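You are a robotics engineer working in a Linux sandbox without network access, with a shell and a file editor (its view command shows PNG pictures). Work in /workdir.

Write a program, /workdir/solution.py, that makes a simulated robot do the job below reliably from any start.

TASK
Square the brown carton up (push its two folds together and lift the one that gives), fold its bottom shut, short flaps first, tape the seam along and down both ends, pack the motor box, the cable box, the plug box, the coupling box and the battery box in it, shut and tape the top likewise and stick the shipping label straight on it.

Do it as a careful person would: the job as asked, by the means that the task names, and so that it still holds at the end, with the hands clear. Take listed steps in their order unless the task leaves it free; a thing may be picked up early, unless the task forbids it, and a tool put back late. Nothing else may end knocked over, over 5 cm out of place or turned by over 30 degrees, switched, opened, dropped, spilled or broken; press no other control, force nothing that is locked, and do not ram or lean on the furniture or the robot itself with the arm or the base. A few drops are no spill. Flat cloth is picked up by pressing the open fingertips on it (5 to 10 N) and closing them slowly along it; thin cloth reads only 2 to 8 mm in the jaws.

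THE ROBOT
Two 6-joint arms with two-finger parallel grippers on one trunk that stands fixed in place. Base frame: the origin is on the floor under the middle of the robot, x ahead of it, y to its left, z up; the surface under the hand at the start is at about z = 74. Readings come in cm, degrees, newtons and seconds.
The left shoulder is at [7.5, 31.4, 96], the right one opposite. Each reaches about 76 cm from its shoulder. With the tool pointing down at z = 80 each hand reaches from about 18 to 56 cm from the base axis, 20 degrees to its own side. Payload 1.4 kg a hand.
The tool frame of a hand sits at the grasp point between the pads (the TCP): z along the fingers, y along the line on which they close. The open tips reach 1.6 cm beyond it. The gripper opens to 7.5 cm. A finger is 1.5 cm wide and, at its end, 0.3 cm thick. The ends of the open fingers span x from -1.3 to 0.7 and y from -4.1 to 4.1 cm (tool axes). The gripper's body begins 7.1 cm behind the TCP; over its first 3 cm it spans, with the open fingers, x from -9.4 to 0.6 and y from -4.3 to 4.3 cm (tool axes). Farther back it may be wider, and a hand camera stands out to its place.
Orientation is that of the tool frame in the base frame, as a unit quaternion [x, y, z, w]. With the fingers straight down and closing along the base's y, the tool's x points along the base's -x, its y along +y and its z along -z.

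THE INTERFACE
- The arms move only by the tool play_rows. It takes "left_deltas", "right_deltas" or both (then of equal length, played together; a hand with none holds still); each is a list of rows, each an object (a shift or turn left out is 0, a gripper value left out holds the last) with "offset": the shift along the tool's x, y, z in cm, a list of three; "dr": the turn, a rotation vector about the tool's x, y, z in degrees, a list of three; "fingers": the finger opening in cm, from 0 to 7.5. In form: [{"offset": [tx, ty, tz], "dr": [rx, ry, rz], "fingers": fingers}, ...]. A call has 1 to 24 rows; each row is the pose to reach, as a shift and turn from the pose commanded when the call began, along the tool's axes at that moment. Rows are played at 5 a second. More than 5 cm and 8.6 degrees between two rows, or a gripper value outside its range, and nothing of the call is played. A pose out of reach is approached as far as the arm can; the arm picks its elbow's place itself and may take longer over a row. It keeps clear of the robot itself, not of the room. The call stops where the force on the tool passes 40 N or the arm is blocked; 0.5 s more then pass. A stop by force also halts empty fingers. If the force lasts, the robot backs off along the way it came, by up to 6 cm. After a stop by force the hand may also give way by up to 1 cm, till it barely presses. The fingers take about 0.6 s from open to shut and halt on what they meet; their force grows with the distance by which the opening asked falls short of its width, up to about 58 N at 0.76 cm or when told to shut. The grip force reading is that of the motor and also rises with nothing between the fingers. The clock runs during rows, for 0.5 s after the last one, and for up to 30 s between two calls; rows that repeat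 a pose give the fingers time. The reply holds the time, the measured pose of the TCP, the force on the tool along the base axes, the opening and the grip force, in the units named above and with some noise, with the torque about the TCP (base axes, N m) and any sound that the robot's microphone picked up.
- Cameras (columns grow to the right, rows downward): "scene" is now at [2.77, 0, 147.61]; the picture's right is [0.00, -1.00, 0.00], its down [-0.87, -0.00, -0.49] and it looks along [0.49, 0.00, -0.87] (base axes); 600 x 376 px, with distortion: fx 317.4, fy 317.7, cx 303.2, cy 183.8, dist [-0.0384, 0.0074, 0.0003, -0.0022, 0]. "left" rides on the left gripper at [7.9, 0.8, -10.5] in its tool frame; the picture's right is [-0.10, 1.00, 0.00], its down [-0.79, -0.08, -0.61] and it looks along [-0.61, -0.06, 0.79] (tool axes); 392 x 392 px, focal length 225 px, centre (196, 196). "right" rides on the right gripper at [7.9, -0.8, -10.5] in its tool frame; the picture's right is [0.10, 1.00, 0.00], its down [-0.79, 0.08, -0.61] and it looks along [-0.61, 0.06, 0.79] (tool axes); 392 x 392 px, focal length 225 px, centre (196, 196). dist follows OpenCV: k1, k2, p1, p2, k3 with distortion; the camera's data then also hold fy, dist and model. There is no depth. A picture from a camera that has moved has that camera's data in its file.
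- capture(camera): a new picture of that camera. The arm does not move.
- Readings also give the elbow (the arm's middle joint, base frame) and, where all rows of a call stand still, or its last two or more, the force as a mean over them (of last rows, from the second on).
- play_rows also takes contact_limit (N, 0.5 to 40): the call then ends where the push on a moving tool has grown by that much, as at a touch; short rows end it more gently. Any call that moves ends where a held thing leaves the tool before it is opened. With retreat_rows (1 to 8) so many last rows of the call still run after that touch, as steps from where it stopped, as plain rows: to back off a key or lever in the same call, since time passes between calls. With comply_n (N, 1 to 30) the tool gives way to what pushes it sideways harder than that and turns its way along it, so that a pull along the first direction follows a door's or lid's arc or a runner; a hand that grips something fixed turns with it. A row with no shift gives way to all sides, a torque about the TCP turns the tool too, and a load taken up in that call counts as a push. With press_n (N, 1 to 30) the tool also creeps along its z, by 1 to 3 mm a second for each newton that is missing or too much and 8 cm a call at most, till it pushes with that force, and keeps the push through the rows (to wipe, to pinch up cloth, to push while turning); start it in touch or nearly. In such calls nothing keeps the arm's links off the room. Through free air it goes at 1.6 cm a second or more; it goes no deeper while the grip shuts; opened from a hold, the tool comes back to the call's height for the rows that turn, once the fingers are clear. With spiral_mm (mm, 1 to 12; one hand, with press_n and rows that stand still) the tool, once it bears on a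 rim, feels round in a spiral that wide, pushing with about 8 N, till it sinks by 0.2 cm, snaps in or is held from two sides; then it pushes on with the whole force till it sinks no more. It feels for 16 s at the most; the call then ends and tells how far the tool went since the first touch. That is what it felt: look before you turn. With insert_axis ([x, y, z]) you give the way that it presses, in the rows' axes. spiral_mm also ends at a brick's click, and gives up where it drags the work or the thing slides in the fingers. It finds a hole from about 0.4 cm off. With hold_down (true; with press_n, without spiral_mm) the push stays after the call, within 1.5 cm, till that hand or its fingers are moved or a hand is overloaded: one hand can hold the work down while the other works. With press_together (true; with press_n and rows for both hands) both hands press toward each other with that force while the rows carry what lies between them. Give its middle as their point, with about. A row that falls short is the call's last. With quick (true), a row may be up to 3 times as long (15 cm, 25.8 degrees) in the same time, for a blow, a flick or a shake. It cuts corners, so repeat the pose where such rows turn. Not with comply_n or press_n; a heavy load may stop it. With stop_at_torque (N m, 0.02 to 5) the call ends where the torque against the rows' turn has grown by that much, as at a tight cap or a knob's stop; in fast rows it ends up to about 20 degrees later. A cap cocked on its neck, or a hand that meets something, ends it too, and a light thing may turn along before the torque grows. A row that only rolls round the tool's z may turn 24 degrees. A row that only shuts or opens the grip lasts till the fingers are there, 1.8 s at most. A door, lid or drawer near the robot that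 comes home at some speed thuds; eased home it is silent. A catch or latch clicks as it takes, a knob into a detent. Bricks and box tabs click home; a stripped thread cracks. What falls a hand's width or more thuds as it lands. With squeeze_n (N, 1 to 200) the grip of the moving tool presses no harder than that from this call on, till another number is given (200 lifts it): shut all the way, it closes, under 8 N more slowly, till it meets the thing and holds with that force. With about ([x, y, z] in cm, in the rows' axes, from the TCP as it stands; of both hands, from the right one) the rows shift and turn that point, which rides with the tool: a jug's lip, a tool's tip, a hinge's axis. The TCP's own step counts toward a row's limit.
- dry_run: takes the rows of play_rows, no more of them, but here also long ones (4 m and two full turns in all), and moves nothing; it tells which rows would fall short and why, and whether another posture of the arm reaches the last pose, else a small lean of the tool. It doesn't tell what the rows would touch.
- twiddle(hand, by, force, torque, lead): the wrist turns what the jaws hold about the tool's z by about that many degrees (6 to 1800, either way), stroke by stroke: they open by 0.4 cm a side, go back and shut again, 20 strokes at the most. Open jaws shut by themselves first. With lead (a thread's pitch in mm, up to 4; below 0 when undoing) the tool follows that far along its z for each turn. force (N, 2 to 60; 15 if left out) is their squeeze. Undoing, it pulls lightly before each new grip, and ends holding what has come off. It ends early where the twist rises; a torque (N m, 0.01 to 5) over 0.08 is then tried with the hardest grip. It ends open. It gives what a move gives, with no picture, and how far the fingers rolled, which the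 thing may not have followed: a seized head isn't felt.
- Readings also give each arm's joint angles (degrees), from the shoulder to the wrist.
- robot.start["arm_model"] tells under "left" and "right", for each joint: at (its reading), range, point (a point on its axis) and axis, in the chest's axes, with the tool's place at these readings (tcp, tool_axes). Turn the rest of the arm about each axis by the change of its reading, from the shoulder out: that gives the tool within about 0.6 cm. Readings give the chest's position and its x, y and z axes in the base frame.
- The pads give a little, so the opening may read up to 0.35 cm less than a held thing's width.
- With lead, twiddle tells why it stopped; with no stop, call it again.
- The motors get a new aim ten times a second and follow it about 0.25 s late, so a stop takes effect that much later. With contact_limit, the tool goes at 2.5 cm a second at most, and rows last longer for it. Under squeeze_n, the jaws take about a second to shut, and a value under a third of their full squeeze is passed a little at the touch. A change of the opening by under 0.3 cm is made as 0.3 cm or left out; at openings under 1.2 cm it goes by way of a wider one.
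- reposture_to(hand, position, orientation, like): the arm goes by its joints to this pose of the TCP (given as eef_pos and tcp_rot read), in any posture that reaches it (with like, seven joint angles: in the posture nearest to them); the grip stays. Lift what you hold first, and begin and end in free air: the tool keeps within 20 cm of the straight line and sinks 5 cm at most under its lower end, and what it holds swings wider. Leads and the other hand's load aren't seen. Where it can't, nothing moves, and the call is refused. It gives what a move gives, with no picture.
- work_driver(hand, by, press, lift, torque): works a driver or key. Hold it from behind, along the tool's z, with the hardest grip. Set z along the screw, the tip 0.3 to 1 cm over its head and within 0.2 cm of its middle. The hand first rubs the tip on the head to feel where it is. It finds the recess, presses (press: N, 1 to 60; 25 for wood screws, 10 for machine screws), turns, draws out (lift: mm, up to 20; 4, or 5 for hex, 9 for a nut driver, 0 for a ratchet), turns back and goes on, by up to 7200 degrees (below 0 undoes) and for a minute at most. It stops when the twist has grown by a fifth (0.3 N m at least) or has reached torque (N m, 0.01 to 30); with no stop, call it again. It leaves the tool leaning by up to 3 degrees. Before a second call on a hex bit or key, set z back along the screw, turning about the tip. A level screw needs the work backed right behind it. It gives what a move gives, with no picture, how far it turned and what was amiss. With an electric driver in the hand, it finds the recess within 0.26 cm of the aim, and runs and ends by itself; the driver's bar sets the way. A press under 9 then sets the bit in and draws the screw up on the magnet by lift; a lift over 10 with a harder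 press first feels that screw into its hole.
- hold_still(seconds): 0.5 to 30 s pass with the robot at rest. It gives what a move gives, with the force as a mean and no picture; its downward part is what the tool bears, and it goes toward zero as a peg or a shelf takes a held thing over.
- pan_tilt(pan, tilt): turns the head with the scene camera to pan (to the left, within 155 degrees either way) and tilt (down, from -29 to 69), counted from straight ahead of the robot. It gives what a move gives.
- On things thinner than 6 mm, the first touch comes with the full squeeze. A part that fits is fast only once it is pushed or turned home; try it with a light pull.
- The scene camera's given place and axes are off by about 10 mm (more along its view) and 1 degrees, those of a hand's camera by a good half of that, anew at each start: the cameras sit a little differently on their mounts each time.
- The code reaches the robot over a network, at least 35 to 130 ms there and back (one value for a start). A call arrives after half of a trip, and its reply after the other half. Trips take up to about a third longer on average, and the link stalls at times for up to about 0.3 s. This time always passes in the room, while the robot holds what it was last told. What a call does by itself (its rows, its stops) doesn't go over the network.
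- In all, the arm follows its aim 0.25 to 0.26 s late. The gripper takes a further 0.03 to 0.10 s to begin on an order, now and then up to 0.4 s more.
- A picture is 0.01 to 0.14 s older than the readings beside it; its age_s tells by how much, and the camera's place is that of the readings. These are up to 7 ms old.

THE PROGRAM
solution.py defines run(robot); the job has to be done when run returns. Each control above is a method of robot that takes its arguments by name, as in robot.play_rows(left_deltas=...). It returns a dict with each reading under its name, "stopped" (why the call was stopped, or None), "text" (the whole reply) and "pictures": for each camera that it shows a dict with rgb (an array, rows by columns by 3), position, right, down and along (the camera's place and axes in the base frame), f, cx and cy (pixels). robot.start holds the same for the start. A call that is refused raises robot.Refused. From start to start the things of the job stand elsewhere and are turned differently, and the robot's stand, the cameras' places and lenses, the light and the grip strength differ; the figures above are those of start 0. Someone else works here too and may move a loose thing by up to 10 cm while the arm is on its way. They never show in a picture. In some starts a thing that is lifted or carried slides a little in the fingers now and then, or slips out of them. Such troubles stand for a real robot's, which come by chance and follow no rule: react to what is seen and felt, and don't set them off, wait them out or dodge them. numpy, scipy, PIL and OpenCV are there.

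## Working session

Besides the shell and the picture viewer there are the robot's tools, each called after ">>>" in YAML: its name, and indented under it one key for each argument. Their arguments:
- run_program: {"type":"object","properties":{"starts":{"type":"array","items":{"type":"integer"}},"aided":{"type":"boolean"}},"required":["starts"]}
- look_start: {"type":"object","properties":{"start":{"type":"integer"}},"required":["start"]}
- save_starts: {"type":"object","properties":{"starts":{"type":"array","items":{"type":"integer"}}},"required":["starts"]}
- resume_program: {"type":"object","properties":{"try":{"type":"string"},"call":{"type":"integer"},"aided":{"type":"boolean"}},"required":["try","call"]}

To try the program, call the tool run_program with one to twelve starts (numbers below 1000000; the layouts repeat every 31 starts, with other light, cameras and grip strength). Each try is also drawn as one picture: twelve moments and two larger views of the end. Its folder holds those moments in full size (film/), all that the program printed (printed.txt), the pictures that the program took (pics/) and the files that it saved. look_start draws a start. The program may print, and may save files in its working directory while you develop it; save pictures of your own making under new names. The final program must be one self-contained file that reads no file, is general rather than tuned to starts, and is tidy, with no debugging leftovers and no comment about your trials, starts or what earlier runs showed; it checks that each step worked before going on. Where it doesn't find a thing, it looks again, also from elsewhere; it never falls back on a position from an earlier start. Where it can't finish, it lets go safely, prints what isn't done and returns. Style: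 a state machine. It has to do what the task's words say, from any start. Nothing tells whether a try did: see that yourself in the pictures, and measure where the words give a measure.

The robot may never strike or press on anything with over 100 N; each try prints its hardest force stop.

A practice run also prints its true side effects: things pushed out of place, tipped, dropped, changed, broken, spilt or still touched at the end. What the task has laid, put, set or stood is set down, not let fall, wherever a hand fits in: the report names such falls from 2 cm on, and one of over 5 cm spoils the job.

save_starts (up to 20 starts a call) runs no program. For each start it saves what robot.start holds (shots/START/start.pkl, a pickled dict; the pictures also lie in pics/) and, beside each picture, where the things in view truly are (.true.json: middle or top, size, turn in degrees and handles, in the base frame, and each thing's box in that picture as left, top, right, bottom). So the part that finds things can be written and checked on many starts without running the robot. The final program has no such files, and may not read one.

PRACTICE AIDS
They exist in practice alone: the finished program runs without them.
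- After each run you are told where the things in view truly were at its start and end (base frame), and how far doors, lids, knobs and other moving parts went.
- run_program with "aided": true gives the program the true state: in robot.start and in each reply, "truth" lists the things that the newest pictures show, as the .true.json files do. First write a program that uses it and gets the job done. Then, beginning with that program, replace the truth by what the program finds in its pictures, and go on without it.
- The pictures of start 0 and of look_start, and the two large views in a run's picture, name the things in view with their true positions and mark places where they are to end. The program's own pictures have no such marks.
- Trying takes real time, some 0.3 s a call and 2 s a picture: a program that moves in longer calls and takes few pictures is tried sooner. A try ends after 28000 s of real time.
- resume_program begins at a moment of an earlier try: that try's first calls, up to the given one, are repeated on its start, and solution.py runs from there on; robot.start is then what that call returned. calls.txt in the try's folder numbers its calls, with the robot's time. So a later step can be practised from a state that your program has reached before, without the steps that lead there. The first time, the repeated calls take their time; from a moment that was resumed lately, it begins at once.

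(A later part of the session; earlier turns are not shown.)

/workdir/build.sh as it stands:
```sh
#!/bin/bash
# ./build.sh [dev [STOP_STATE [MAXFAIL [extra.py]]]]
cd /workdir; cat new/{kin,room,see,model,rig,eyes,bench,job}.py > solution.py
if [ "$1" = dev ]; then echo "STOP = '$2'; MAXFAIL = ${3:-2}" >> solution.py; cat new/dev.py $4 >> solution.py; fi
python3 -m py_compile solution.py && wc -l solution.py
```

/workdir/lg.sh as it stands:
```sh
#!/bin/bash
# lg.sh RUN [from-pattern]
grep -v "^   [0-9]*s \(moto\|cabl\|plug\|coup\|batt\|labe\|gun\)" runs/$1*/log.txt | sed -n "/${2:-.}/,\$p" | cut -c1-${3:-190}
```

>>> resume_program:
  try: "149_start138"
  call: 321
  aided: true

```text
start 138: the program ran to its end; ended at 866 s after 153 calls; force stops 0; side effects: none; picture: runs/150_start138/film.png
truly, at the start (base frame, cm): brown carton middle [44.0, 8.5, 74.2], turned -90.0 degrees; motor box middle [33.0, 41.0, 76.1], turned 28.0 degrees; brown carton inside top [39.5, 8.5, 82.8], turned -90.0 degrees; cable box middle [51.2, 40.8, 75.8], turned 23.0 degrees; plug box middle [66.5, 15.9, 75.6], turned -107.0 degrees; coupling box middle [63.8, 25.2, 76.0], turned 169.0 degrees; battery box middle [40.3, 31.1, 75.3], turned 9.0 degrees; shipping label middle [69.5, -33.0, 81.5], turned -90.0 degrees; brown carton back bottom flap middle [34.6, -8.5, 75.2], turned to 0.0 degrees (shut 90.0, open 0.0); brown carton front bottom flap middle [34.6, 8.5, 74.2], turned to 0.0 degrees (shut 90.0, open 0.0); brown carton left bottom flap middle [35.0, 12.0, 74.9], turned to 0.0 degrees (shut 90.0, open 0.0); brown carton back wall middle [44.0, -8.5, 75.2], turned to 178.0 degrees (shut 90.0, open 0.0); brown carton left wall middle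 [44.0, 12.0, 74.9], turned to 2.0 degrees (shut 90.0, open 0.0); brown carton back top flap middle [53.4, -8.5, 75.2], turned to 0.0 degrees (shut 90.0, open 0.0); brown carton front top flap middle [53.4, 8.5, 74.2], turned to 0.0 degrees (shut 90.0, open 0.0); brown carton left top flap middle [53.0, 12.0, 74.9], turned to 0.0 degrees (shut 90.0, open 0.0)
truly, at the end (base frame, cm): brown carton middle [37.3, -6.4, 79.2], turned 146.0 degrees; motor box middle [41.8, 6.0, 76.8], turned -33.0 degrees; plug box middle [50.2, 1.0, 76.3], turned 147.0 degrees; coupling box middle [42.0, -2.9, 76.5], turned 57.0 degrees; battery box middle [46.3, -6.8, 76.0], turned 55.0 degrees; shipping label middle [69.5, -33.0, 81.5], turned -90.0 degrees; red tape gun middle [45.9, -52.0, 76.9], turned 34.0 degrees
truly, parts that move: brown carton back bottom flap turns from 90 (shut) to 0 (open) degrees: 0 at the start, -1.5 to 90.3 on the way, 90 at the end; brown carton front bottom flap turns from 90 (shut) to 0 (open) degrees: 0 at the start, -1.5 to 90.3 on the way, 90 at the end; brown carton left bottom flap turns from 90 (shut) to 0 (open) degrees: 0 at the start, 0 to 161.6 on the way, 89.7 at the end; brown carton back wall turns from 90 (shut) to 0 (open) degrees: 178 at the start, 45 to 178 on the way, 90.1 at the end; brown carton left wall turns from 90 (shut) to 0 (open) degrees: 2 at the start, 2 to 135 on the way, 89.9 at the end; brown carton back top flap turns from 90 (shut) to 0 (open) degrees: 0 at the start, 0 to 4 on the way, 0.8 at the end; brown carton front top flap turns from 90 (shut) to 0 (open) degrees: 0 at the start, -1.9 to 0.9 on the way, 0.7 at the end; brown carton left top flap turns from 90 (shut) to 0 (open) degrees: 0 at the start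, 0 to 110.9 on the way, 64.6 at the end
322/626 pack; S True [-0.  -0.1 -0.1]

P mot[-2.8  4.5 -2.3]
349/668 pack; S True [ 0.1 -0.2  0.1]

P mot[-2.8  4.5 -2.5] cab[-4.  -4.  -2.8]
373/707 pack; S True [0.2 0.1 0. ]

P mot[-2.8  4.5 -2.5] cab[-4.  -4.  -2.8] plu[ 7.1  4.9 -3. ]
402/749 pack; S True [-0.2 -0.3 -0.1]

P mot[-2.8  4.5 -2.5] cab[-5.5 -3.9 -2.8] plu[ 7.1  4.9 -3. ] cou[ 2.4 -2.9 -2.8]
430/792 pack; S True [0.  0.1 0.1]

P mot[-2.8  4.5 -2.5] cab[-5.5 -3.9 -2.8] plu[ 7.1  4.9 -3. ] cou[ 2.4 -2.9 -2.8] bat[ 8.1 -3.8 -3.2]
453/830 top_short; 474/866 top_long;
```

```bash
cd /workdir; ./build.sh; wc -l solution.py; cat dr.sh; nproc
```

```text
2079 solution.py
2079 solution.py
#!/bin/bash
# dr.sh "layouts" flags
L=($1); A=(); B=(); for i in "${!L[@]}"; do if ((i%2)); then B+=(${L[$i]}); else A+=(${L[$i]}); fi; done
OMP_NUM_THREADS=1 python3 dry.py ${A[@]} $2 > /tmp/dry0.txt 2>&1 & OMP_NUM_THREADS=1 python3 dry.py ${B[@]} $2 > /tmp/dry1.txt 2>&1; wait
cat /tmp/dry0.txt /tmp/dry1.txt | (grep -q Traceback /tmp/dry[01].txt && tail -20 || sort -n) | cut -c1-220
2
```

```bash
cd /workdir; time ./dr.sh "0 1 2 3 4 5 6 7 8 9 10 11 12 13 14 15 16 17 18 19" 2>&1 | tail -50
```

```text
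0 912s cpu 18  | mot cab bat plu  /  / mot cab plu cou bat  
1 875s cpu 18  | bat cab  /  / mot cab plu plu cou bat  
2 887s cpu 17  | cab bat cou plu  / mot cab plu cou bat  
3 934s cpu 21  | mot bat hook-cab(4) hook-cou(14) cou  /  / mot cab cab plu cou bat  
4 937s cpu 24  | cou bat hook-plu(4) plu hook-cab(4) cab  /  / mot cab plu cou bat  
5 883s cpu 15  | plu cou bat  /  / mot cab plu cou bat  
6 903s cpu 15  | mot cou bat plu  /  / mot cab plu cou bat  
7 910s cpu 18  | bat hook-plu(14) hook-cou(6) cou  /  / mot cab plu plu cou bat  
8 891s cpu 17  | bat hook-cab(10) hook-plu(4) plu  /  / mot cab plu cou bat  
9 929s cpu 17  | mot cou plu cab bat  /  / mot cab plu cou bat  
10 884s cpu 17  | cab cou bat  /  / mot cab plu cou bat  
11 940s cpu 19  | mot plu bat hook-cab(14) cab  /  / mot mot cab plu cou bat  
12 922s cpu 16  | mot bat plu  /  / mot cab cab plu cou cou bat  
13 832s cpu 17  | bat  /  / mot cab plu cou bat  
14 887s cpu 17  | cou hook-plu(12) plu  /  / mot cab cab plu cou bat  
15 900s cpu 17 tape_bottom(m20 c-4.3 a2.4) tape_top(m20 c-4.3 a3.0) | cab plu  /  / mot mot cab plu cou bat bat  
16 934s cpu 18  | mot cou plu hook-bat(10) bat  /  / mot cab plu cou bat  
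17 874s cpu 18  | cou cab bat  /  / mot cab plu cou bat  
18 887s cpu 16  | mot plu hook-bat(6) bat  /  / mot cab plu cou bat  
19 864s cpu 16  | bat plu  /  / mot cab cab plu cou bat  
real	2m59.894s
user	5m53.272s
sys	0m0.395s
```

```bash
cd /workdir; cp -r new new_b151; ./build.sh dev none 12
```

```text
2219 solution.py
```

>>> run_program:
  starts: [103,104,105,106,108,110]

```text
start 103: the program ran to its end; ended at 1268 s after 685 calls; force stops 0; side effects: none; picture: runs/151_start103/film.png
truly, at the start (base frame, cm): brown carton middle [43.5, 1.1, 74.2], turned -99.0 degrees; motor box middle [25.6, 27.8, 76.1], turned 68.0 degrees; brown carton inside top [39.1, 1.8, 82.8], turned -99.0 degrees; cable box middle [36.1, 22.6, 75.8], turned 99.0 degrees; plug box middle [57.2, 27.0, 75.6], turned -152.0 degrees; coupling box middle [44.8, 23.0, 76.0], turned -169.0 degrees; battery box middle [58.3, 17.6, 75.3], turned -46.0 degrees; shipping label middle [67.0, -37.0, 81.5], turned -120.0 degrees; brown carton back bottom flap middle [31.7, -14.2, 75.2], turned to 0.0 degrees (shut 90.0, open 0.0); brown carton front bottom flap middle [34.3, 2.6, 74.2], turned to 0.0 degrees (shut 90.0, open 0.0); brown carton left bottom flap middle [35.2, 6.0, 74.9], turned to 0.0 degrees (shut 90.0, open 0.0); brown carton back wall middle [41.0, -15.7, 75.2], turned to 178.0 degrees (shut 90.0, open 0.0); brown carton left wall middle [44.1, 4.6, 74.9], turned to 2.0 degrees (shut 90.0, open 0.0); brown carton back top flap middle [50.2, -17.1, 75.2], turned to 0.0 degrees (shut 90.0, open 0.0); brown carton front top flap middle [52.8, -0.3, 74.2], turned to 0.0 degrees (shut 90.0, open 0.0); brown carton left top flap middle [53.0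, 3.2, 74.9], turned to 0.0 degrees (shut 90.0, open 0.0)
truly, at the end (base frame, cm): brown carton middle [52.2, -5.2, 79.2], turned -156.0 degrees; shipping label middle [49.8, -0.8, 84.5], turned -67.0 degrees; red tape gun middle [35.9, -35.6, 76.9], turned -4.0 degrees
truly, parts that move: brown carton back bottom flap turns from 90 (shut) to 0 (open) degrees: 0 at the start, 0 to 90.4 on the way, 90 at the end; brown carton front bottom flap turns from 90 (shut) to 0 (open) degrees: 0 at the start, 0 to 90.4 on the way, 90 at the end; brown carton left bottom flap turns from 90 (shut) to 0 (open) degrees: 0 at the start, 0 to 154.5 on the way, 89.7 at the end; brown carton back wall turns from 90 (shut) to 0 (open) degrees: 178 at the start, 45 to 178 on the way, 90.7 at the end; brown carton left wall turns from 90 (shut) to 0 (open) degrees: 2 at the start, 2 to 135 on the way, 89.3 at the end; brown carton back top flap turns from 90 (shut) to 0 (open) degrees: 0 at the start, 0 to 90.3 on the way, 90.1 at the end; brown carton front top flap turns from 90 (shut) to 0 (open) degrees: 0 at the start, -0.1 to 90.3 on the way, 90.1 at the end; brown carton left top flap turns from 90 (shut) to 0 (open) degrees: 0 at the start, 0 to 120.6 on the way, 89.9 at the end
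1/1 calibrate; 58/105 survey; 62/108 stage_gun; 80/134 clear; 98/163 clear; 124/201 clear; 146/233 clear; 149/239 slide; 155/252 clear; 158/257 square; 172/291 turn_over; 191/331 bottom_short; 215/382 bottom_long; 249/462 tape_bottom; 308/586 turn_upright; 329/639 pack; 356/679 pack; 398/748 pack; 427/792 pack; 454/834 pack; 483/878 top_short; 503/915 top_long; 526/960 tape_top; 601/1113 label; 647/1202 rub_label; 662/1237 return_gun; The carton is packed, taped and labelled.

start 104: the program ran to its end; ended at 1233 s after 681 calls; force stops 0; side effects: none; picture: runs/151_start104/film.png
truly, at the start (base frame, cm): motor box middle [43.1, 30.8, 76.1], turned 77.0 degrees; brown carton inside top [44.5, 3.5, 82.8], turned -90.0 degrees; cable box middle [73.9, 13.3, 75.8], turned -131.0 degrees; plug box middle [59.4, 20.9, 75.6], turned -10.0 degrees; coupling box middle [56.0, 30.2, 76.0], turned -1.0 degrees; battery box middle [65.2, 37.6, 75.3], turned -89.0 degrees; brown carton back bottom flap middle [39.6, -13.5, 75.2], turned to 0.0 degrees (shut 90.0, open 0.0); brown carton front bottom flap middle [39.6, 3.5, 74.2], turned to 0.0 degrees (shut 90.0, open 0.0); brown carton back wall middle [49.0, -13.5, 75.2], turned to 178.0 degrees (shut 90.0, open 0.0); brown carton left bottom flap middle [40.0, 7.0, 74.9], turned to 0.0 degrees (shut 90.0, open 0.0); brown carton left wall middle [49.0, 7.0, 74.9], turned to 2.0 degrees (shut 90.0, open 0.0); brown carton back top flap middle [58.4, -13.5, 75.2], turned to 0.0 degrees (shut 90.0, open 0.0); brown carton front top flap middle [58.4, 3.5, 74.2], turned to 0.0 degrees (shut 90.0, open 0.0); brown carton left top flap middle [58.0, 7.0, 74.9], turned to 0.0 degrees (shut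 90.0, open 0.0); red tape gun middle [50.4, -40.6, 76.9], turned 10.0 degrees
truly, at the end (base frame, cm): brown carton middle [51.5, -5.2, 79.2], turned -159.0 degrees; shipping label middle [49.9, -0.6, 84.5], turned -71.0 degrees; red tape gun middle [50.2, -40.6, 76.9], turned 10.0 degrees
truly, parts that move: brown carton back bottom flap turns from 90 (shut) to 0 (open) degrees: 0 at the start, -0.1 to 90.1 on the way, 90 at the end; brown carton front bottom flap turns from 90 (shut) to 0 (open) degrees: 0 at the start, -0.2 to 90.3 on the way, 90 at the end; brown carton back wall turns from 90 (shut) to 0 (open) degrees: 178 at the start, 45 to 178 on the way, 89.5 at the end; brown carton left bottom flap turns from 90 (shut) to 0 (open) degrees: 0 at the start, 0 to 160.4 on the way, 89.7 at the end; brown carton left wall turns from 90 (shut) to 0 (open) degrees: 2 at the start, 2 to 135 on the way, 90.5 at the end; brown carton back top flap turns from 90 (shut) to 0 (open) degrees: 0 at the start, 0 to 90.3 on the way, 90.1 at the end; brown carton front top flap turns from 90 (shut) to 0 (open) degrees: 0 at the start, 0 to 90.3 on the way, 90.1 at the end; brown carton left top flap turns from 90 (shut) to 0 (open) degrees: 0 at the start, -4 to 124.2 on the way, 89.9 at the end
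1/1 calibrate; 56/95 survey; 60/99 stage_gun; 80/125 clear; 97/147 clear; 114/172 clear; 138/202 clear; 151/224 clear; 174/261 clear; 177/265 slide; 184/279 clear; 187/284 square; 200/316 turn_over; 217/353 bottom_short; 219/355 true_up; 238/389 bottom_short; 249/417 bottom_long; 286/497 tape_bottom; 343/616 turn_upright; 366/669 pack; 388/701 pack; 412/739 pack; 439/779 pack; 468/823 pack; 495/862 top_short; 515/901 top_long; 534/942 tape_top; 608/1091 label; 648/1173 rub_label; 662/1208 return_gun; The carton is packed, taped and labelled.

start 105: the program ran to its end; ended at 1255 s after 659 calls; force stops 0; side effects: none; picture: runs/151_start105/film.png
truly, at the start (base frame, cm): motor box middle [29.8, 21.2, 76.1], turned 109.0 degrees; brown carton inside top [42.9, 1.4, 82.8], turned -119.0 degrees; cable box middle [51.8, 40.9, 75.8], turned -149.0 degrees; plug box middle [59.8, 19.5, 75.6], turned 107.0 degrees; coupling box middle [27.5, 34.6, 76.0], turned -130.0 degrees; battery box middle [46.9, 20.3, 75.3], turned -175.0 degrees; shipping label middle [70.2, -45.3, 81.5], turned -110.0 degrees; brown carton back bottom flap middle [30.3, -11.0, 75.2], turned to 0.0 degrees (shut 90.0, open 0.0); brown carton back wall middle [38.5, -15.6, 75.2], turned to 178.0 degrees (shut 90.0, open 0.0); brown carton front bottom flap middle [38.6, 3.8, 74.2], turned to 0.0 degrees (shut 90.0, open 0.0); brown carton left bottom flap middle [40.6, 6.7, 74.9], turned to 0.0 degrees (shut 90.0, open 0.0); brown carton back top flap middle [46.7, -20.1, 75.2], turned to 0.0 degrees (shut 90.0, open 0.0); brown carton left wall middle [48.5, 2.3, 74.9], turned to 2.0 degrees (shut 90.0, open 0.0); brown carton front top flap middle [55.0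, -5.3, 74.2], turned to 0.0 degrees (shut 90.0, open 0.0); brown carton left top flap middle [56.3, -2.1, 74.9], turned to 0.0 degrees (shut 90.0, open 0.0); red tape gun middle [40.5, -40.0, 76.9], turned 8.0 degrees
truly, at the end (base frame, cm): brown carton middle [51.6, -5.3, 79.2], turned -159.0 degrees; shipping label middle [49.7, -0.9, 84.5], turned -70.0 degrees; red tape gun middle [40.5, -39.9, 76.9], turned 7.0 degrees
truly, parts that move: brown carton back bottom flap turns from 90 (shut) to 0 (open) degrees: 0 at the start, -0.7 to 90.4 on the way, 90 at the end; brown carton back wall turns from 90 (shut) to 0 (open) degrees: 178 at the start, 45 to 178 on the way, 89.7 at the end; brown carton front bottom flap turns from 90 (shut) to 0 (open) degrees: 0 at the start, -0.6 to 90.4 on the way, 90 at the end; brown carton left bottom flap turns from 90 (shut) to 0 (open) degrees: 0 at the start, 0 to 154.7 on the way, 89.7 at the end; brown carton back top flap turns from 90 (shut) to 0 (open) degrees: 0 at the start, 0 to 90.3 on the way, 90.1 at the end; brown carton left wall turns from 90 (shut) to 0 (open) degrees: 2 at the start, 2 to 135 on the way, 90.3 at the end; brown carton front top flap turns from 90 (shut) to 0 (open) degrees: 0 at the start, -0.1 to 90.3 on the way, 90.1 at the end; brown carton left top flap turns from 90 (shut) to 0 (open) degrees: 0 at the start, -7.1 to 120 on the way, 89.9 at the end
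1/1 calibrate; 57/103 survey; 61/107 stage_gun; 84/138 clear; 103/168 clear; 121/196 clear; 141/226 clear; 144/232 slide; 152/248 clear; 155/254 square; 171/290 turn_over; 188/329 bottom_short; 198/354 bottom_long; 235/439 tape_bottom; 291/561 turn_upright; 312/614 pack; 338/653 pack; 358/683 pack; 383/723 pack; 407/762 pack; 427/795 pack; 453/834 pack; 477/875 top_short; 495/911 top_long; 515/954 tape_top; 583/1103 label; 627/1193 rub_label; 641/1228 return_gun; The carton is packed, taped and labelled.

start 106: the program ran to its end; ended at 1233 s after 676 calls; force stops 0; side effects: none; picture: runs/151_start106/film.png
truly, at the start (base frame, cm): brown carton middle [39.0, 13.5, 74.2], turned -90.0 degrees; motor box middle [27.1, 41.7, 76.1], turned 21.0 degrees; brown carton inside top [34.5, 13.5, 82.8], turned -90.0 degrees; cable box middle [45.8, 52.0, 75.8], turned -6.0 degrees; plug box middle [46.2, 39.2, 75.6], turned 86.0 degrees; coupling box middle [56.3, 46.4, 76.0], turned 130.0 degrees; battery box middle [60.3, 4.9, 75.3], turned -59.0 degrees; brown carton back bottom flap middle [29.6, -3.5, 75.2], turned to 0.0 degrees (shut 90.0, open 0.0); brown carton back wall middle [39.0, -3.5, 75.2], turned to 178.0 degrees (shut 90.0, open 0.0); brown carton front bottom flap middle [29.6, 13.5, 74.2], turned to 0.0 degrees (shut 90.0, open 0.0); brown carton left bottom flap middle [30.0, 17.0, 74.9], turned to 0.0 degrees (shut 90.0, open 0.0); brown carton left wall middle [39.0, 17.0, 74.9], turned to 2.0 degrees (shut 90.0, open 0.0); brown carton back top flap middle [48.4, -3.5, 75.2], turned to 0.0 degrees (shut 90.0, open 0.0); brown carton front top flap middle [48.4, 13.5, 74.2], turned to 0.0 degrees (shut 90.0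, open 0.0); brown carton left top flap middle [48.0, 17.0, 74.9], turned to 0.0 degrees (shut 90.0, open 0.0); red tape gun middle [40.4, -30.6, 76.9], turned 10.0 degrees
truly, at the end (base frame, cm): brown carton middle [51.8, -5.0, 79.2], turned -159.0 degrees; shipping label middle [50.2, -0.4, 84.5], turned -70.0 degrees; red tape gun middle [40.6, -30.8, 76.9], turned 10.0 degrees
truly, parts that move: brown carton back bottom flap turns from 90 (shut) to 0 (open) degrees: 0 at the start, 0 to 90.5 on the way, 90 at the end; brown carton back wall turns from 90 (shut) to 0 (open) degrees: 178 at the start, 45 to 178 on the way, 90.6 at the end; brown carton front bottom flap turns from 90 (shut) to 0 (open) degrees: 0 at the start, 0 to 90.4 on the way, 90 at the end; brown carton left bottom flap turns from 90 (shut) to 0 (open) degrees: 0 at the start, 0 to 157.9 on the way, 89.7 at the end; brown carton left wall turns from 90 (shut) to 0 (open) degrees: 2 at the start, 2 to 135 on the way, 89.4 at the end; brown carton back top flap turns from 90 (shut) to 0 (open) degrees: 0 at the start, 0 to 90.3 on the way, 90 at the end; brown carton front top flap turns from 90 (shut) to 0 (open) degrees: 0 at the start, -0.4 to 90.3 on the way, 90.1 at the end; brown carton left top flap turns from 90 (shut) to 0 (open) degrees: 0 at the start, -1.4 to 122.4 on the way, 89.9 at the end
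1/1 calibrate; 59/104 survey; 63/108 stage_gun; 85/137 clear; 103/167 clear; 106/172 slide; 117/191 clear; 120/196 square; Could not square the carton up: its folds do not give.
141/232 square; 159/270 turn_over; 174/306 bottom_short; 187/333 bottom_long; 230/421 tape_bottom; 286/542 turn_upright; 308/594 pack; Could not pack the boxes: the fingers have missed the motor.
327/616 pack; 355/654 pack; 383/698 pack; 410/740 pack; 439/783 pack; 470/827 top_short; 491/864 top_long; 512/906 tape_top; 585/1058 label; 644/1172 rub_label; 658/1207 return_gun; The carton is packed, taped and labelled.

start 108: the program ran to its end; ended at 1250 s after 708 calls; force stops 0; side effects: none; picture: runs/151_start108/film.png
truly, at the start (base frame, cm): motor box middle [24.6, 34.9, 76.1], turned 162.0 degrees; brown carton inside top [34.1, -4.1, 82.8], turned -76.0 degrees; cable box middle [32.8, 19.5, 75.8], turned -93.0 degrees; plug box middle [45.9, 22.4, 75.6], turned 143.0 degrees; coupling box middle [46.0, 34.3, 76.0], turned -7.0 degrees; battery box middle [55.3, 23.6, 75.3], turned -63.0 degrees; shipping label middle [64.8, -32.1, 81.5], turned -87.0 degrees; red tape gun middle [35.7, -42.2, 76.9], turned 4.0 degrees; brown carton right bottom flap middle [34.8, -25.1, 74.5], turned to -0.0 degrees (shut 90.0, open 0.0); brown carton back bottom flap middle [33.5, -21.8, 75.2], turned to 0.0 degrees (shut 90.0, open 0.0); brown carton back wall middle [42.6, -19.4, 75.2], turned to 178.0 degrees (shut 90.0, open 0.0); brown carton back top flap middle [51.7, -17.1, 75.2], turned to 0.0 degrees (shut 90.0, open 0.0); brown carton front bottom flap middle [29.3, -5.3, 74.2], turned to 0.0 degrees (shut 90.0, open 0.0); label feeder middle [67.4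, -32.0, 77.7], turned -87.0 degrees
truly, at the end (base frame, cm): brown carton middle [51.6, -4.9, 79.2], turned -156.0 degrees; shipping label middle [49.6, -0.5, 84.5], turned -68.0 degrees; red tape gun middle [36.0, -42.4, 76.9], turned 4.0 degrees
truly, parts that move: brown carton right bottom flap turns from 90 (shut) to 0 (open) degrees: -0 at the start, -0 to 157.2 on the way, 89.7 at the end; brown carton back bottom flap turns from 90 (shut) to 0 (open) degrees: 0 at the start, -1.5 to 90.4 on the way, 90 at the end; brown carton back wall turns from 90 (shut) to 0 (open) degrees: 178 at the start, 45 to 178 on the way, 89.2 at the end; brown carton back top flap turns from 90 (shut) to 0 (open) degrees: 0 at the start, 0 to 90.3 on the way, 90.1 at the end; brown carton front bottom flap turns from 90 (shut) to 0 (open) degrees: 0 at the start, -1.5 to 90.4 on the way, 90 at the end; brown carton left wall turns from 90 (shut) to 0 (open) degrees: 2 at the start, 2 to 135 on the way, 90.8 at the end; brown carton left bottom flap turns from 90 (shut) to 0 (open) degrees: 0 at the start, 0 to 159.6 on the way, 89.7 at the end; brown carton left top flap turns from 90 (shut) to 0 (open) degrees: 0 at the start, -2.6 to 120.6 on the way, 89.9 at the end
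1/1 calibrate; 57/93 survey; 61/96 stage_gun; 80/122 clear; 99/148 clear; 120/177 clear; 123/182 slide; 132/197 clear; 135/202 square; 148/235 turn_over; 169/276 bottom_short; 182/302 bottom_long; 219/383 tape_bottom; 274/500 turn_upright; 296/553 pack; 317/578 pack; Could not pack the boxes: the motor has slid in the fingers.
353/625 pack; 381/663 pack; 425/734 pack; 454/776 pack; 481/818 pack; 501/847 pack; 523/883 top_short; 541/916 top_long; 563/960 tape_top; 634/1107 label; 678/1194 rub_label; 692/1228 return_gun; The carton is packed, taped and labelled.

start 110: the program ran to its end; ended at 1165 s after 626 calls; force stops 0; side effects: none; picture: runs/151_start110/film.png
truly, at the start (base frame, cm): brown carton middle [39.0, 8.5, 74.2], turned -90.0 degrees; motor box middle [26.4, 36.3, 76.1], turned -177.0 degrees; brown carton inside top [34.5, 8.5, 82.8], turned -90.0 degrees; cable box middle [61.4, 12.4, 75.8], turned 146.0 degrees; plug box middle [38.8, 33.5, 75.6], turned -85.0 degrees; coupling box middle [60.5, 40.1, 76.0], turned -95.0 degrees; battery box middle [65.4, 28.4, 75.3], turned -27.0 degrees; shipping label middle [64.5, -33.0, 81.5], turned -90.0 degrees; brown carton left bottom flap middle [30.0, 12.0, 74.9], turned to 0.0 degrees (shut 90.0, open 0.0); red tape gun middle [40.4, -35.6, 76.9], turned 10.0 degrees; brown carton left wall middle [39.0, 12.0, 74.9], turned to 2.0 degrees (shut 90.0, open 0.0); brown carton front bottom flap middle [29.6, 8.5, 74.2], turned to 0.0 degrees (shut 90.0, open 0.0); brown carton left top flap middle [48.0, 12.0, 74.9], turned to 0.0 degrees (shut 90.0, open 0.0); brown carton front top flap middle [48.4, 8.5, 74.2], turned to 0.0 degrees (shut 90.0, open 0.0); brown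 carton right bottom flap middle [30.0, -12.0, 74.5], turned to -0.0 degrees (shut 90.0, open 0.0); brown carton right wall middle [39.0, -12.0, 74.5], turned to 2.0 degrees (shut 90.0, open 0.0)
truly, at the end (base frame, cm): brown carton middle [51.7, -5.2, 79.2], turned -159.0 degrees; shipping label middle [50.5, -0.7, 84.5], turned -70.0 degrees; red tape gun middle [40.4, -35.8, 76.9], turned 10.0 degrees
truly, parts that move: brown carton left bottom flap turns from 90 (shut) to 0 (open) degrees: 0 at the start, 0 to 159.1 on the way, 89.7 at the end; brown carton left wall turns from 90 (shut) to 0 (open) degrees: 2 at the start, 2 to 135 on the way, 90.7 at the end; brown carton front bottom flap turns from 90 (shut) to 0 (open) degrees: 0 at the start, -1.1 to 90.4 on the way, 90 at the end; brown carton left top flap turns from 90 (shut) to 0 (open) degrees: 0 at the start, -1.4 to 121.7 on the way, 89.8 at the end; brown carton front top flap turns from 90 (shut) to 0 (open) degrees: 0 at the start, 0 to 90.3 on the way, 90.1 at the end; brown carton right bottom flap turns from 90 (shut) to 0 (open) degrees: -0 at the start, -0 to 155.3 on the way, 89.7 at the end; brown carton right wall turns from 90 (shut) to 0 (open) degrees: 2 at the start, 2 to 135 on the way, 90.7 at the end; brown carton back bottom flap turns from 90 (shut) to 0 (open) degrees: 0 at the start, -1.3 to 90.1 on the way, 90 at the end
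1/1 calibrate; 58/101 survey; 62/105 stage_gun; 84/133 clear; 103/160 clear; 126/192 clear; 129/197 slide; 135/210 clear; 138/215 square; 150/246 turn_over; 168/285 bottom_short; 178/309 bottom_long; 216/391 tape_bottom; 274/514 turn_upright; 294/565 pack;    !! call 301 stopped: stopped in row 6 (left hand): the held thing left the tool; the commanded pose is now the measured one
Could not pack the boxes: a move was cut short (stopped in row 6 (left hand): the held thing left the tool; the commanded pose is now the measured one).
315/590 pack; 335/622 pack; 358/660 pack; 382/699 pack; 410/741 pack; 434/779 top_short; 452/812 top_long; 474/856 tape_top; 540/997 label; 593/1104 rub_label; 610/1142 return_gun; The carton is packed, taped and labelled.
```

View /workdir/runs/156_start110/film.png

```text
The path /workdir/runs/156_start110/film.png does not exist. Please provide a valid path.
```

```bash
cd /workdir; ls runs | tail -8
```

```text
149_start143
150_start138
151_start103
151_start104
151_start105
151_start106
151_start108
151_start110
```

View /workdir/runs/151_start110/film.png

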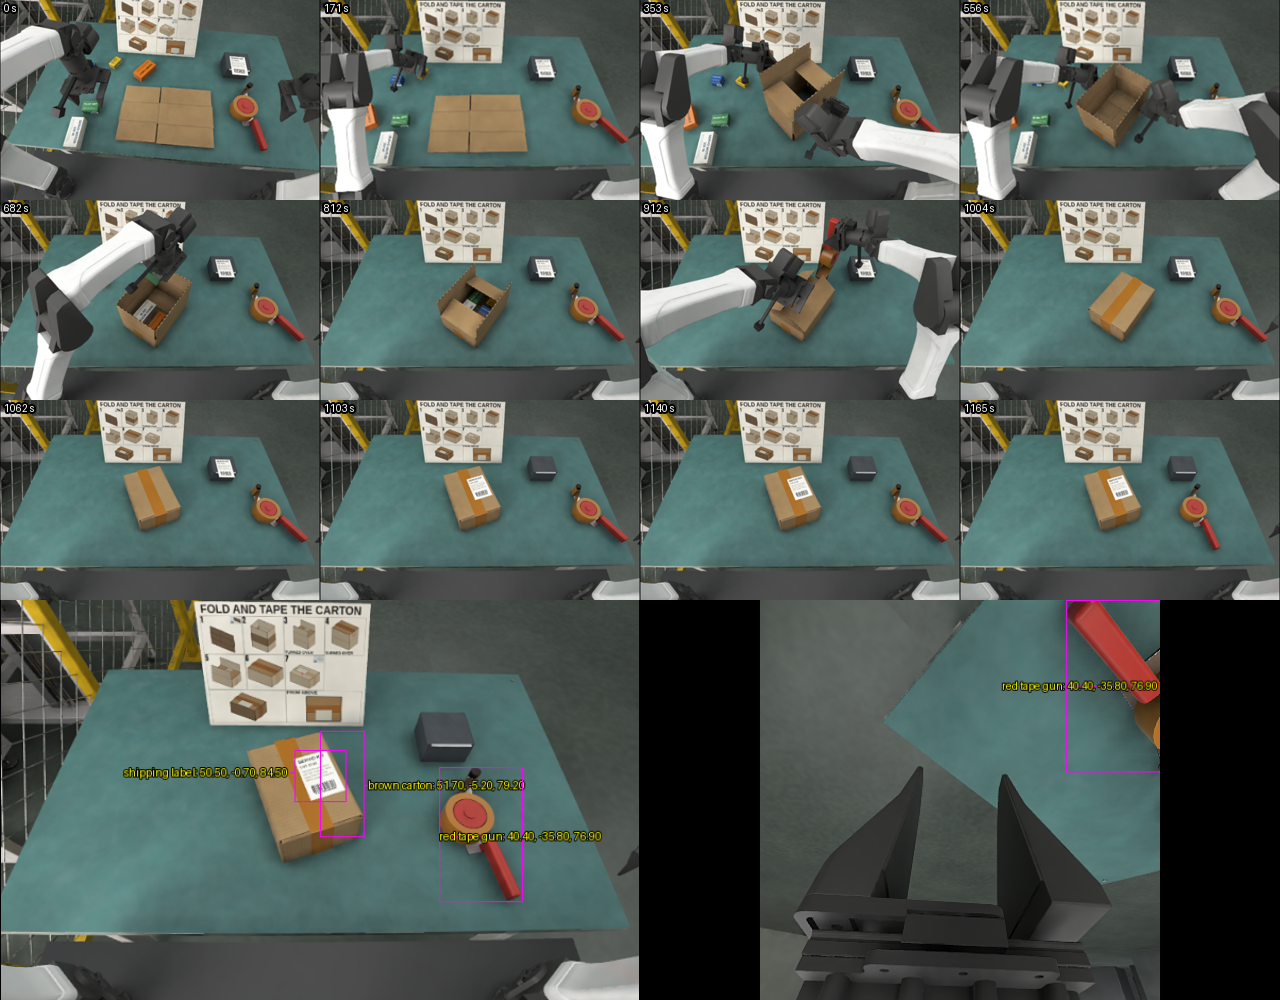

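```bash
cd /workdir; ./lg.sh 151_start110 "pack" 200 | head -40; ./lg.sh 151_start106 "square" 200 | head -30
```

```text
[294 t=565] pack cpu32
   295s carton [ 42   1 -34  91   0   0   2   1]  q0.92
   297H moto(26 36 3) q0.99
   !! call 301 stopped: stopped in row 6 (left hand): the held thing left the tool; the commanded pose is now the measured one
Could not pack the boxes: a move was cut short (stopped in row 6 (left hand): the held thing left the tool; the commanded pose is now the measured one).
[315 t=590] pack cpu33
   316s carton [ 42   1 -34  91   0   0   2   1]  q0.92
   318H moto(27 36 2) q0.99
   325 held motor [0.  0.  0.4] [-0.  -4.9  0.1] q0.93
[335 t=622] pack cpu35
   337s carton [ 42   1 -34  91   0   0   2   2]  q0.93
   340H cabl(40 48 28) q0.98
   347 held cable [ 0.  0. -0.] [0.  0.3 1.1] q0.78
[358 t=660] pack cpu37
   360s carton [ 42   1 -34  91   0   0   2   1]  q0.92
   363H plug(38 33 -84) q0.94
   371 held plug [0.  0.  0.1] [ 0.5 -0.5 -0.4] q0.84
[382 t=699] pack cpu38
   384s carton [ 42   1 -34  91   0   0   2   1]  q0.92
   387H coup(60 40 -5) q0.92
   397 held coupling [ 0.4 -0.  -0.1] [0.8 2.  0.5] q0.91
[410 t=741] pack cpu40
   412s carton [ 42   1 -34  91   0  -2   2   1]  q0.94
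   414H batt(60 27 -32) q0.96
   424 held battery [ 0.2  0.  -0. ] [ 0.5  1.9 -0.2] q0.75
[434 t=779] top_short cpu41
   436s carton [ 42   1 -34  91   0  -2   2   1]  q0.94
   451s carton [ 42   1 -34  91  -1  68   2  69]  q0.94
[452 t=812] top_long cpu43
   453s carton [ 42   1 -34  91  -1  66   2  69]  q0.94
[474 t=856] tape_top cpu45
   476s carton [ 42   1 -34  91  53  89  53  90]  q0.97
   477s carton [ 42   1 -34  91  53  89  52  90]  q0.97
   489s carton [ 44  -2 -34  91  52  88  52  90]  q0.97
   491H gun(41 -51 34) q0.87
   502 held gun [-0.2 -0.2  0.5] [ 0.3 -0.6 -0.5] q0.92
   531s carton [ 44  -2 -34  91  84  89  89  90]  q0.95
   532 taped [52. 55. 58. 61. 62. 57. 63. 61. 62. 63. 59.]
   535 taped [67. 67. 69.]
   539 taped [24. 22. 21.]
[120 t=196] square cpu13
   121s carton [41  0  1  0]  q0.98
Could not square the carton up: its folds do not give.
[141 t=232] square cpu14
   142s carton [41  1  0  1]  q0.98
   158s carton [41  5  1 85]  q0.78
[159 t=270] turn_over cpu16
   160s carton [41  5  1 85]  q0.78
[174 t=306] bottom_short cpu18
   175s carton [ 41   0 -92  93   0  -1   3   1]  q0.80
   176s carton [ 41   0 -92  93   0  -1   3   1]  q0.79
[187 t=333] bottom_long cpu19
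   189s carton [ 42   0 -93  92   1  92   2  92]  q0.86
   205s carton [ 44  -2 -48  92   1  90   1  87]  q0.82
   220s carton [ 45  -2 -33  91  -1  90   1  86]  q0.82
[230 t=421] tape_bottom cpu24
   232s carton [ 45  -2 -34  91  51  90  53  86]  q0.83
   233s carton [ 45  -2 -34  91  51  90  53  86]  q0.83
   235H gun(40 -46 35) q0.86
   248 held gun [-0.  -0.1  0.2] [ 0.2 -1.8 -0.8] q0.84
   277s carton [ 45  -2 -33  91  89  90  92  90]  q0.81
   278 taped [55. 55. 58. 57. 60. 60. 60. 61. 61. 62. 61.]
   281 taped [62. 56. 57.]
   285 taped [13. 16. 12.]
[286 t=542] turn_upright cpu30
   289s carton [ 45  -2 -33  91  89  90  92  90]  q0.80
   307s carton [ 42   1 -35  90   1   1   2   2]  q0.98
[308 t=594] pack cpu32
   309s carton [ 42   1 -35  90   1   1   2   2]  q0.98
   313H moto(27 42 20) q1.00
```

```bash
cd /workdir; ./build.sh; grep -n "open(\|pickle\|import " solution.py | head -20
```

```text
2079 solution.py
5:import collections
6:import contextlib
7:import itertools
8:import math
10:import cv2
11:import numpy as np
12:from scipy.spatial.transform import Rotation as Rot
```

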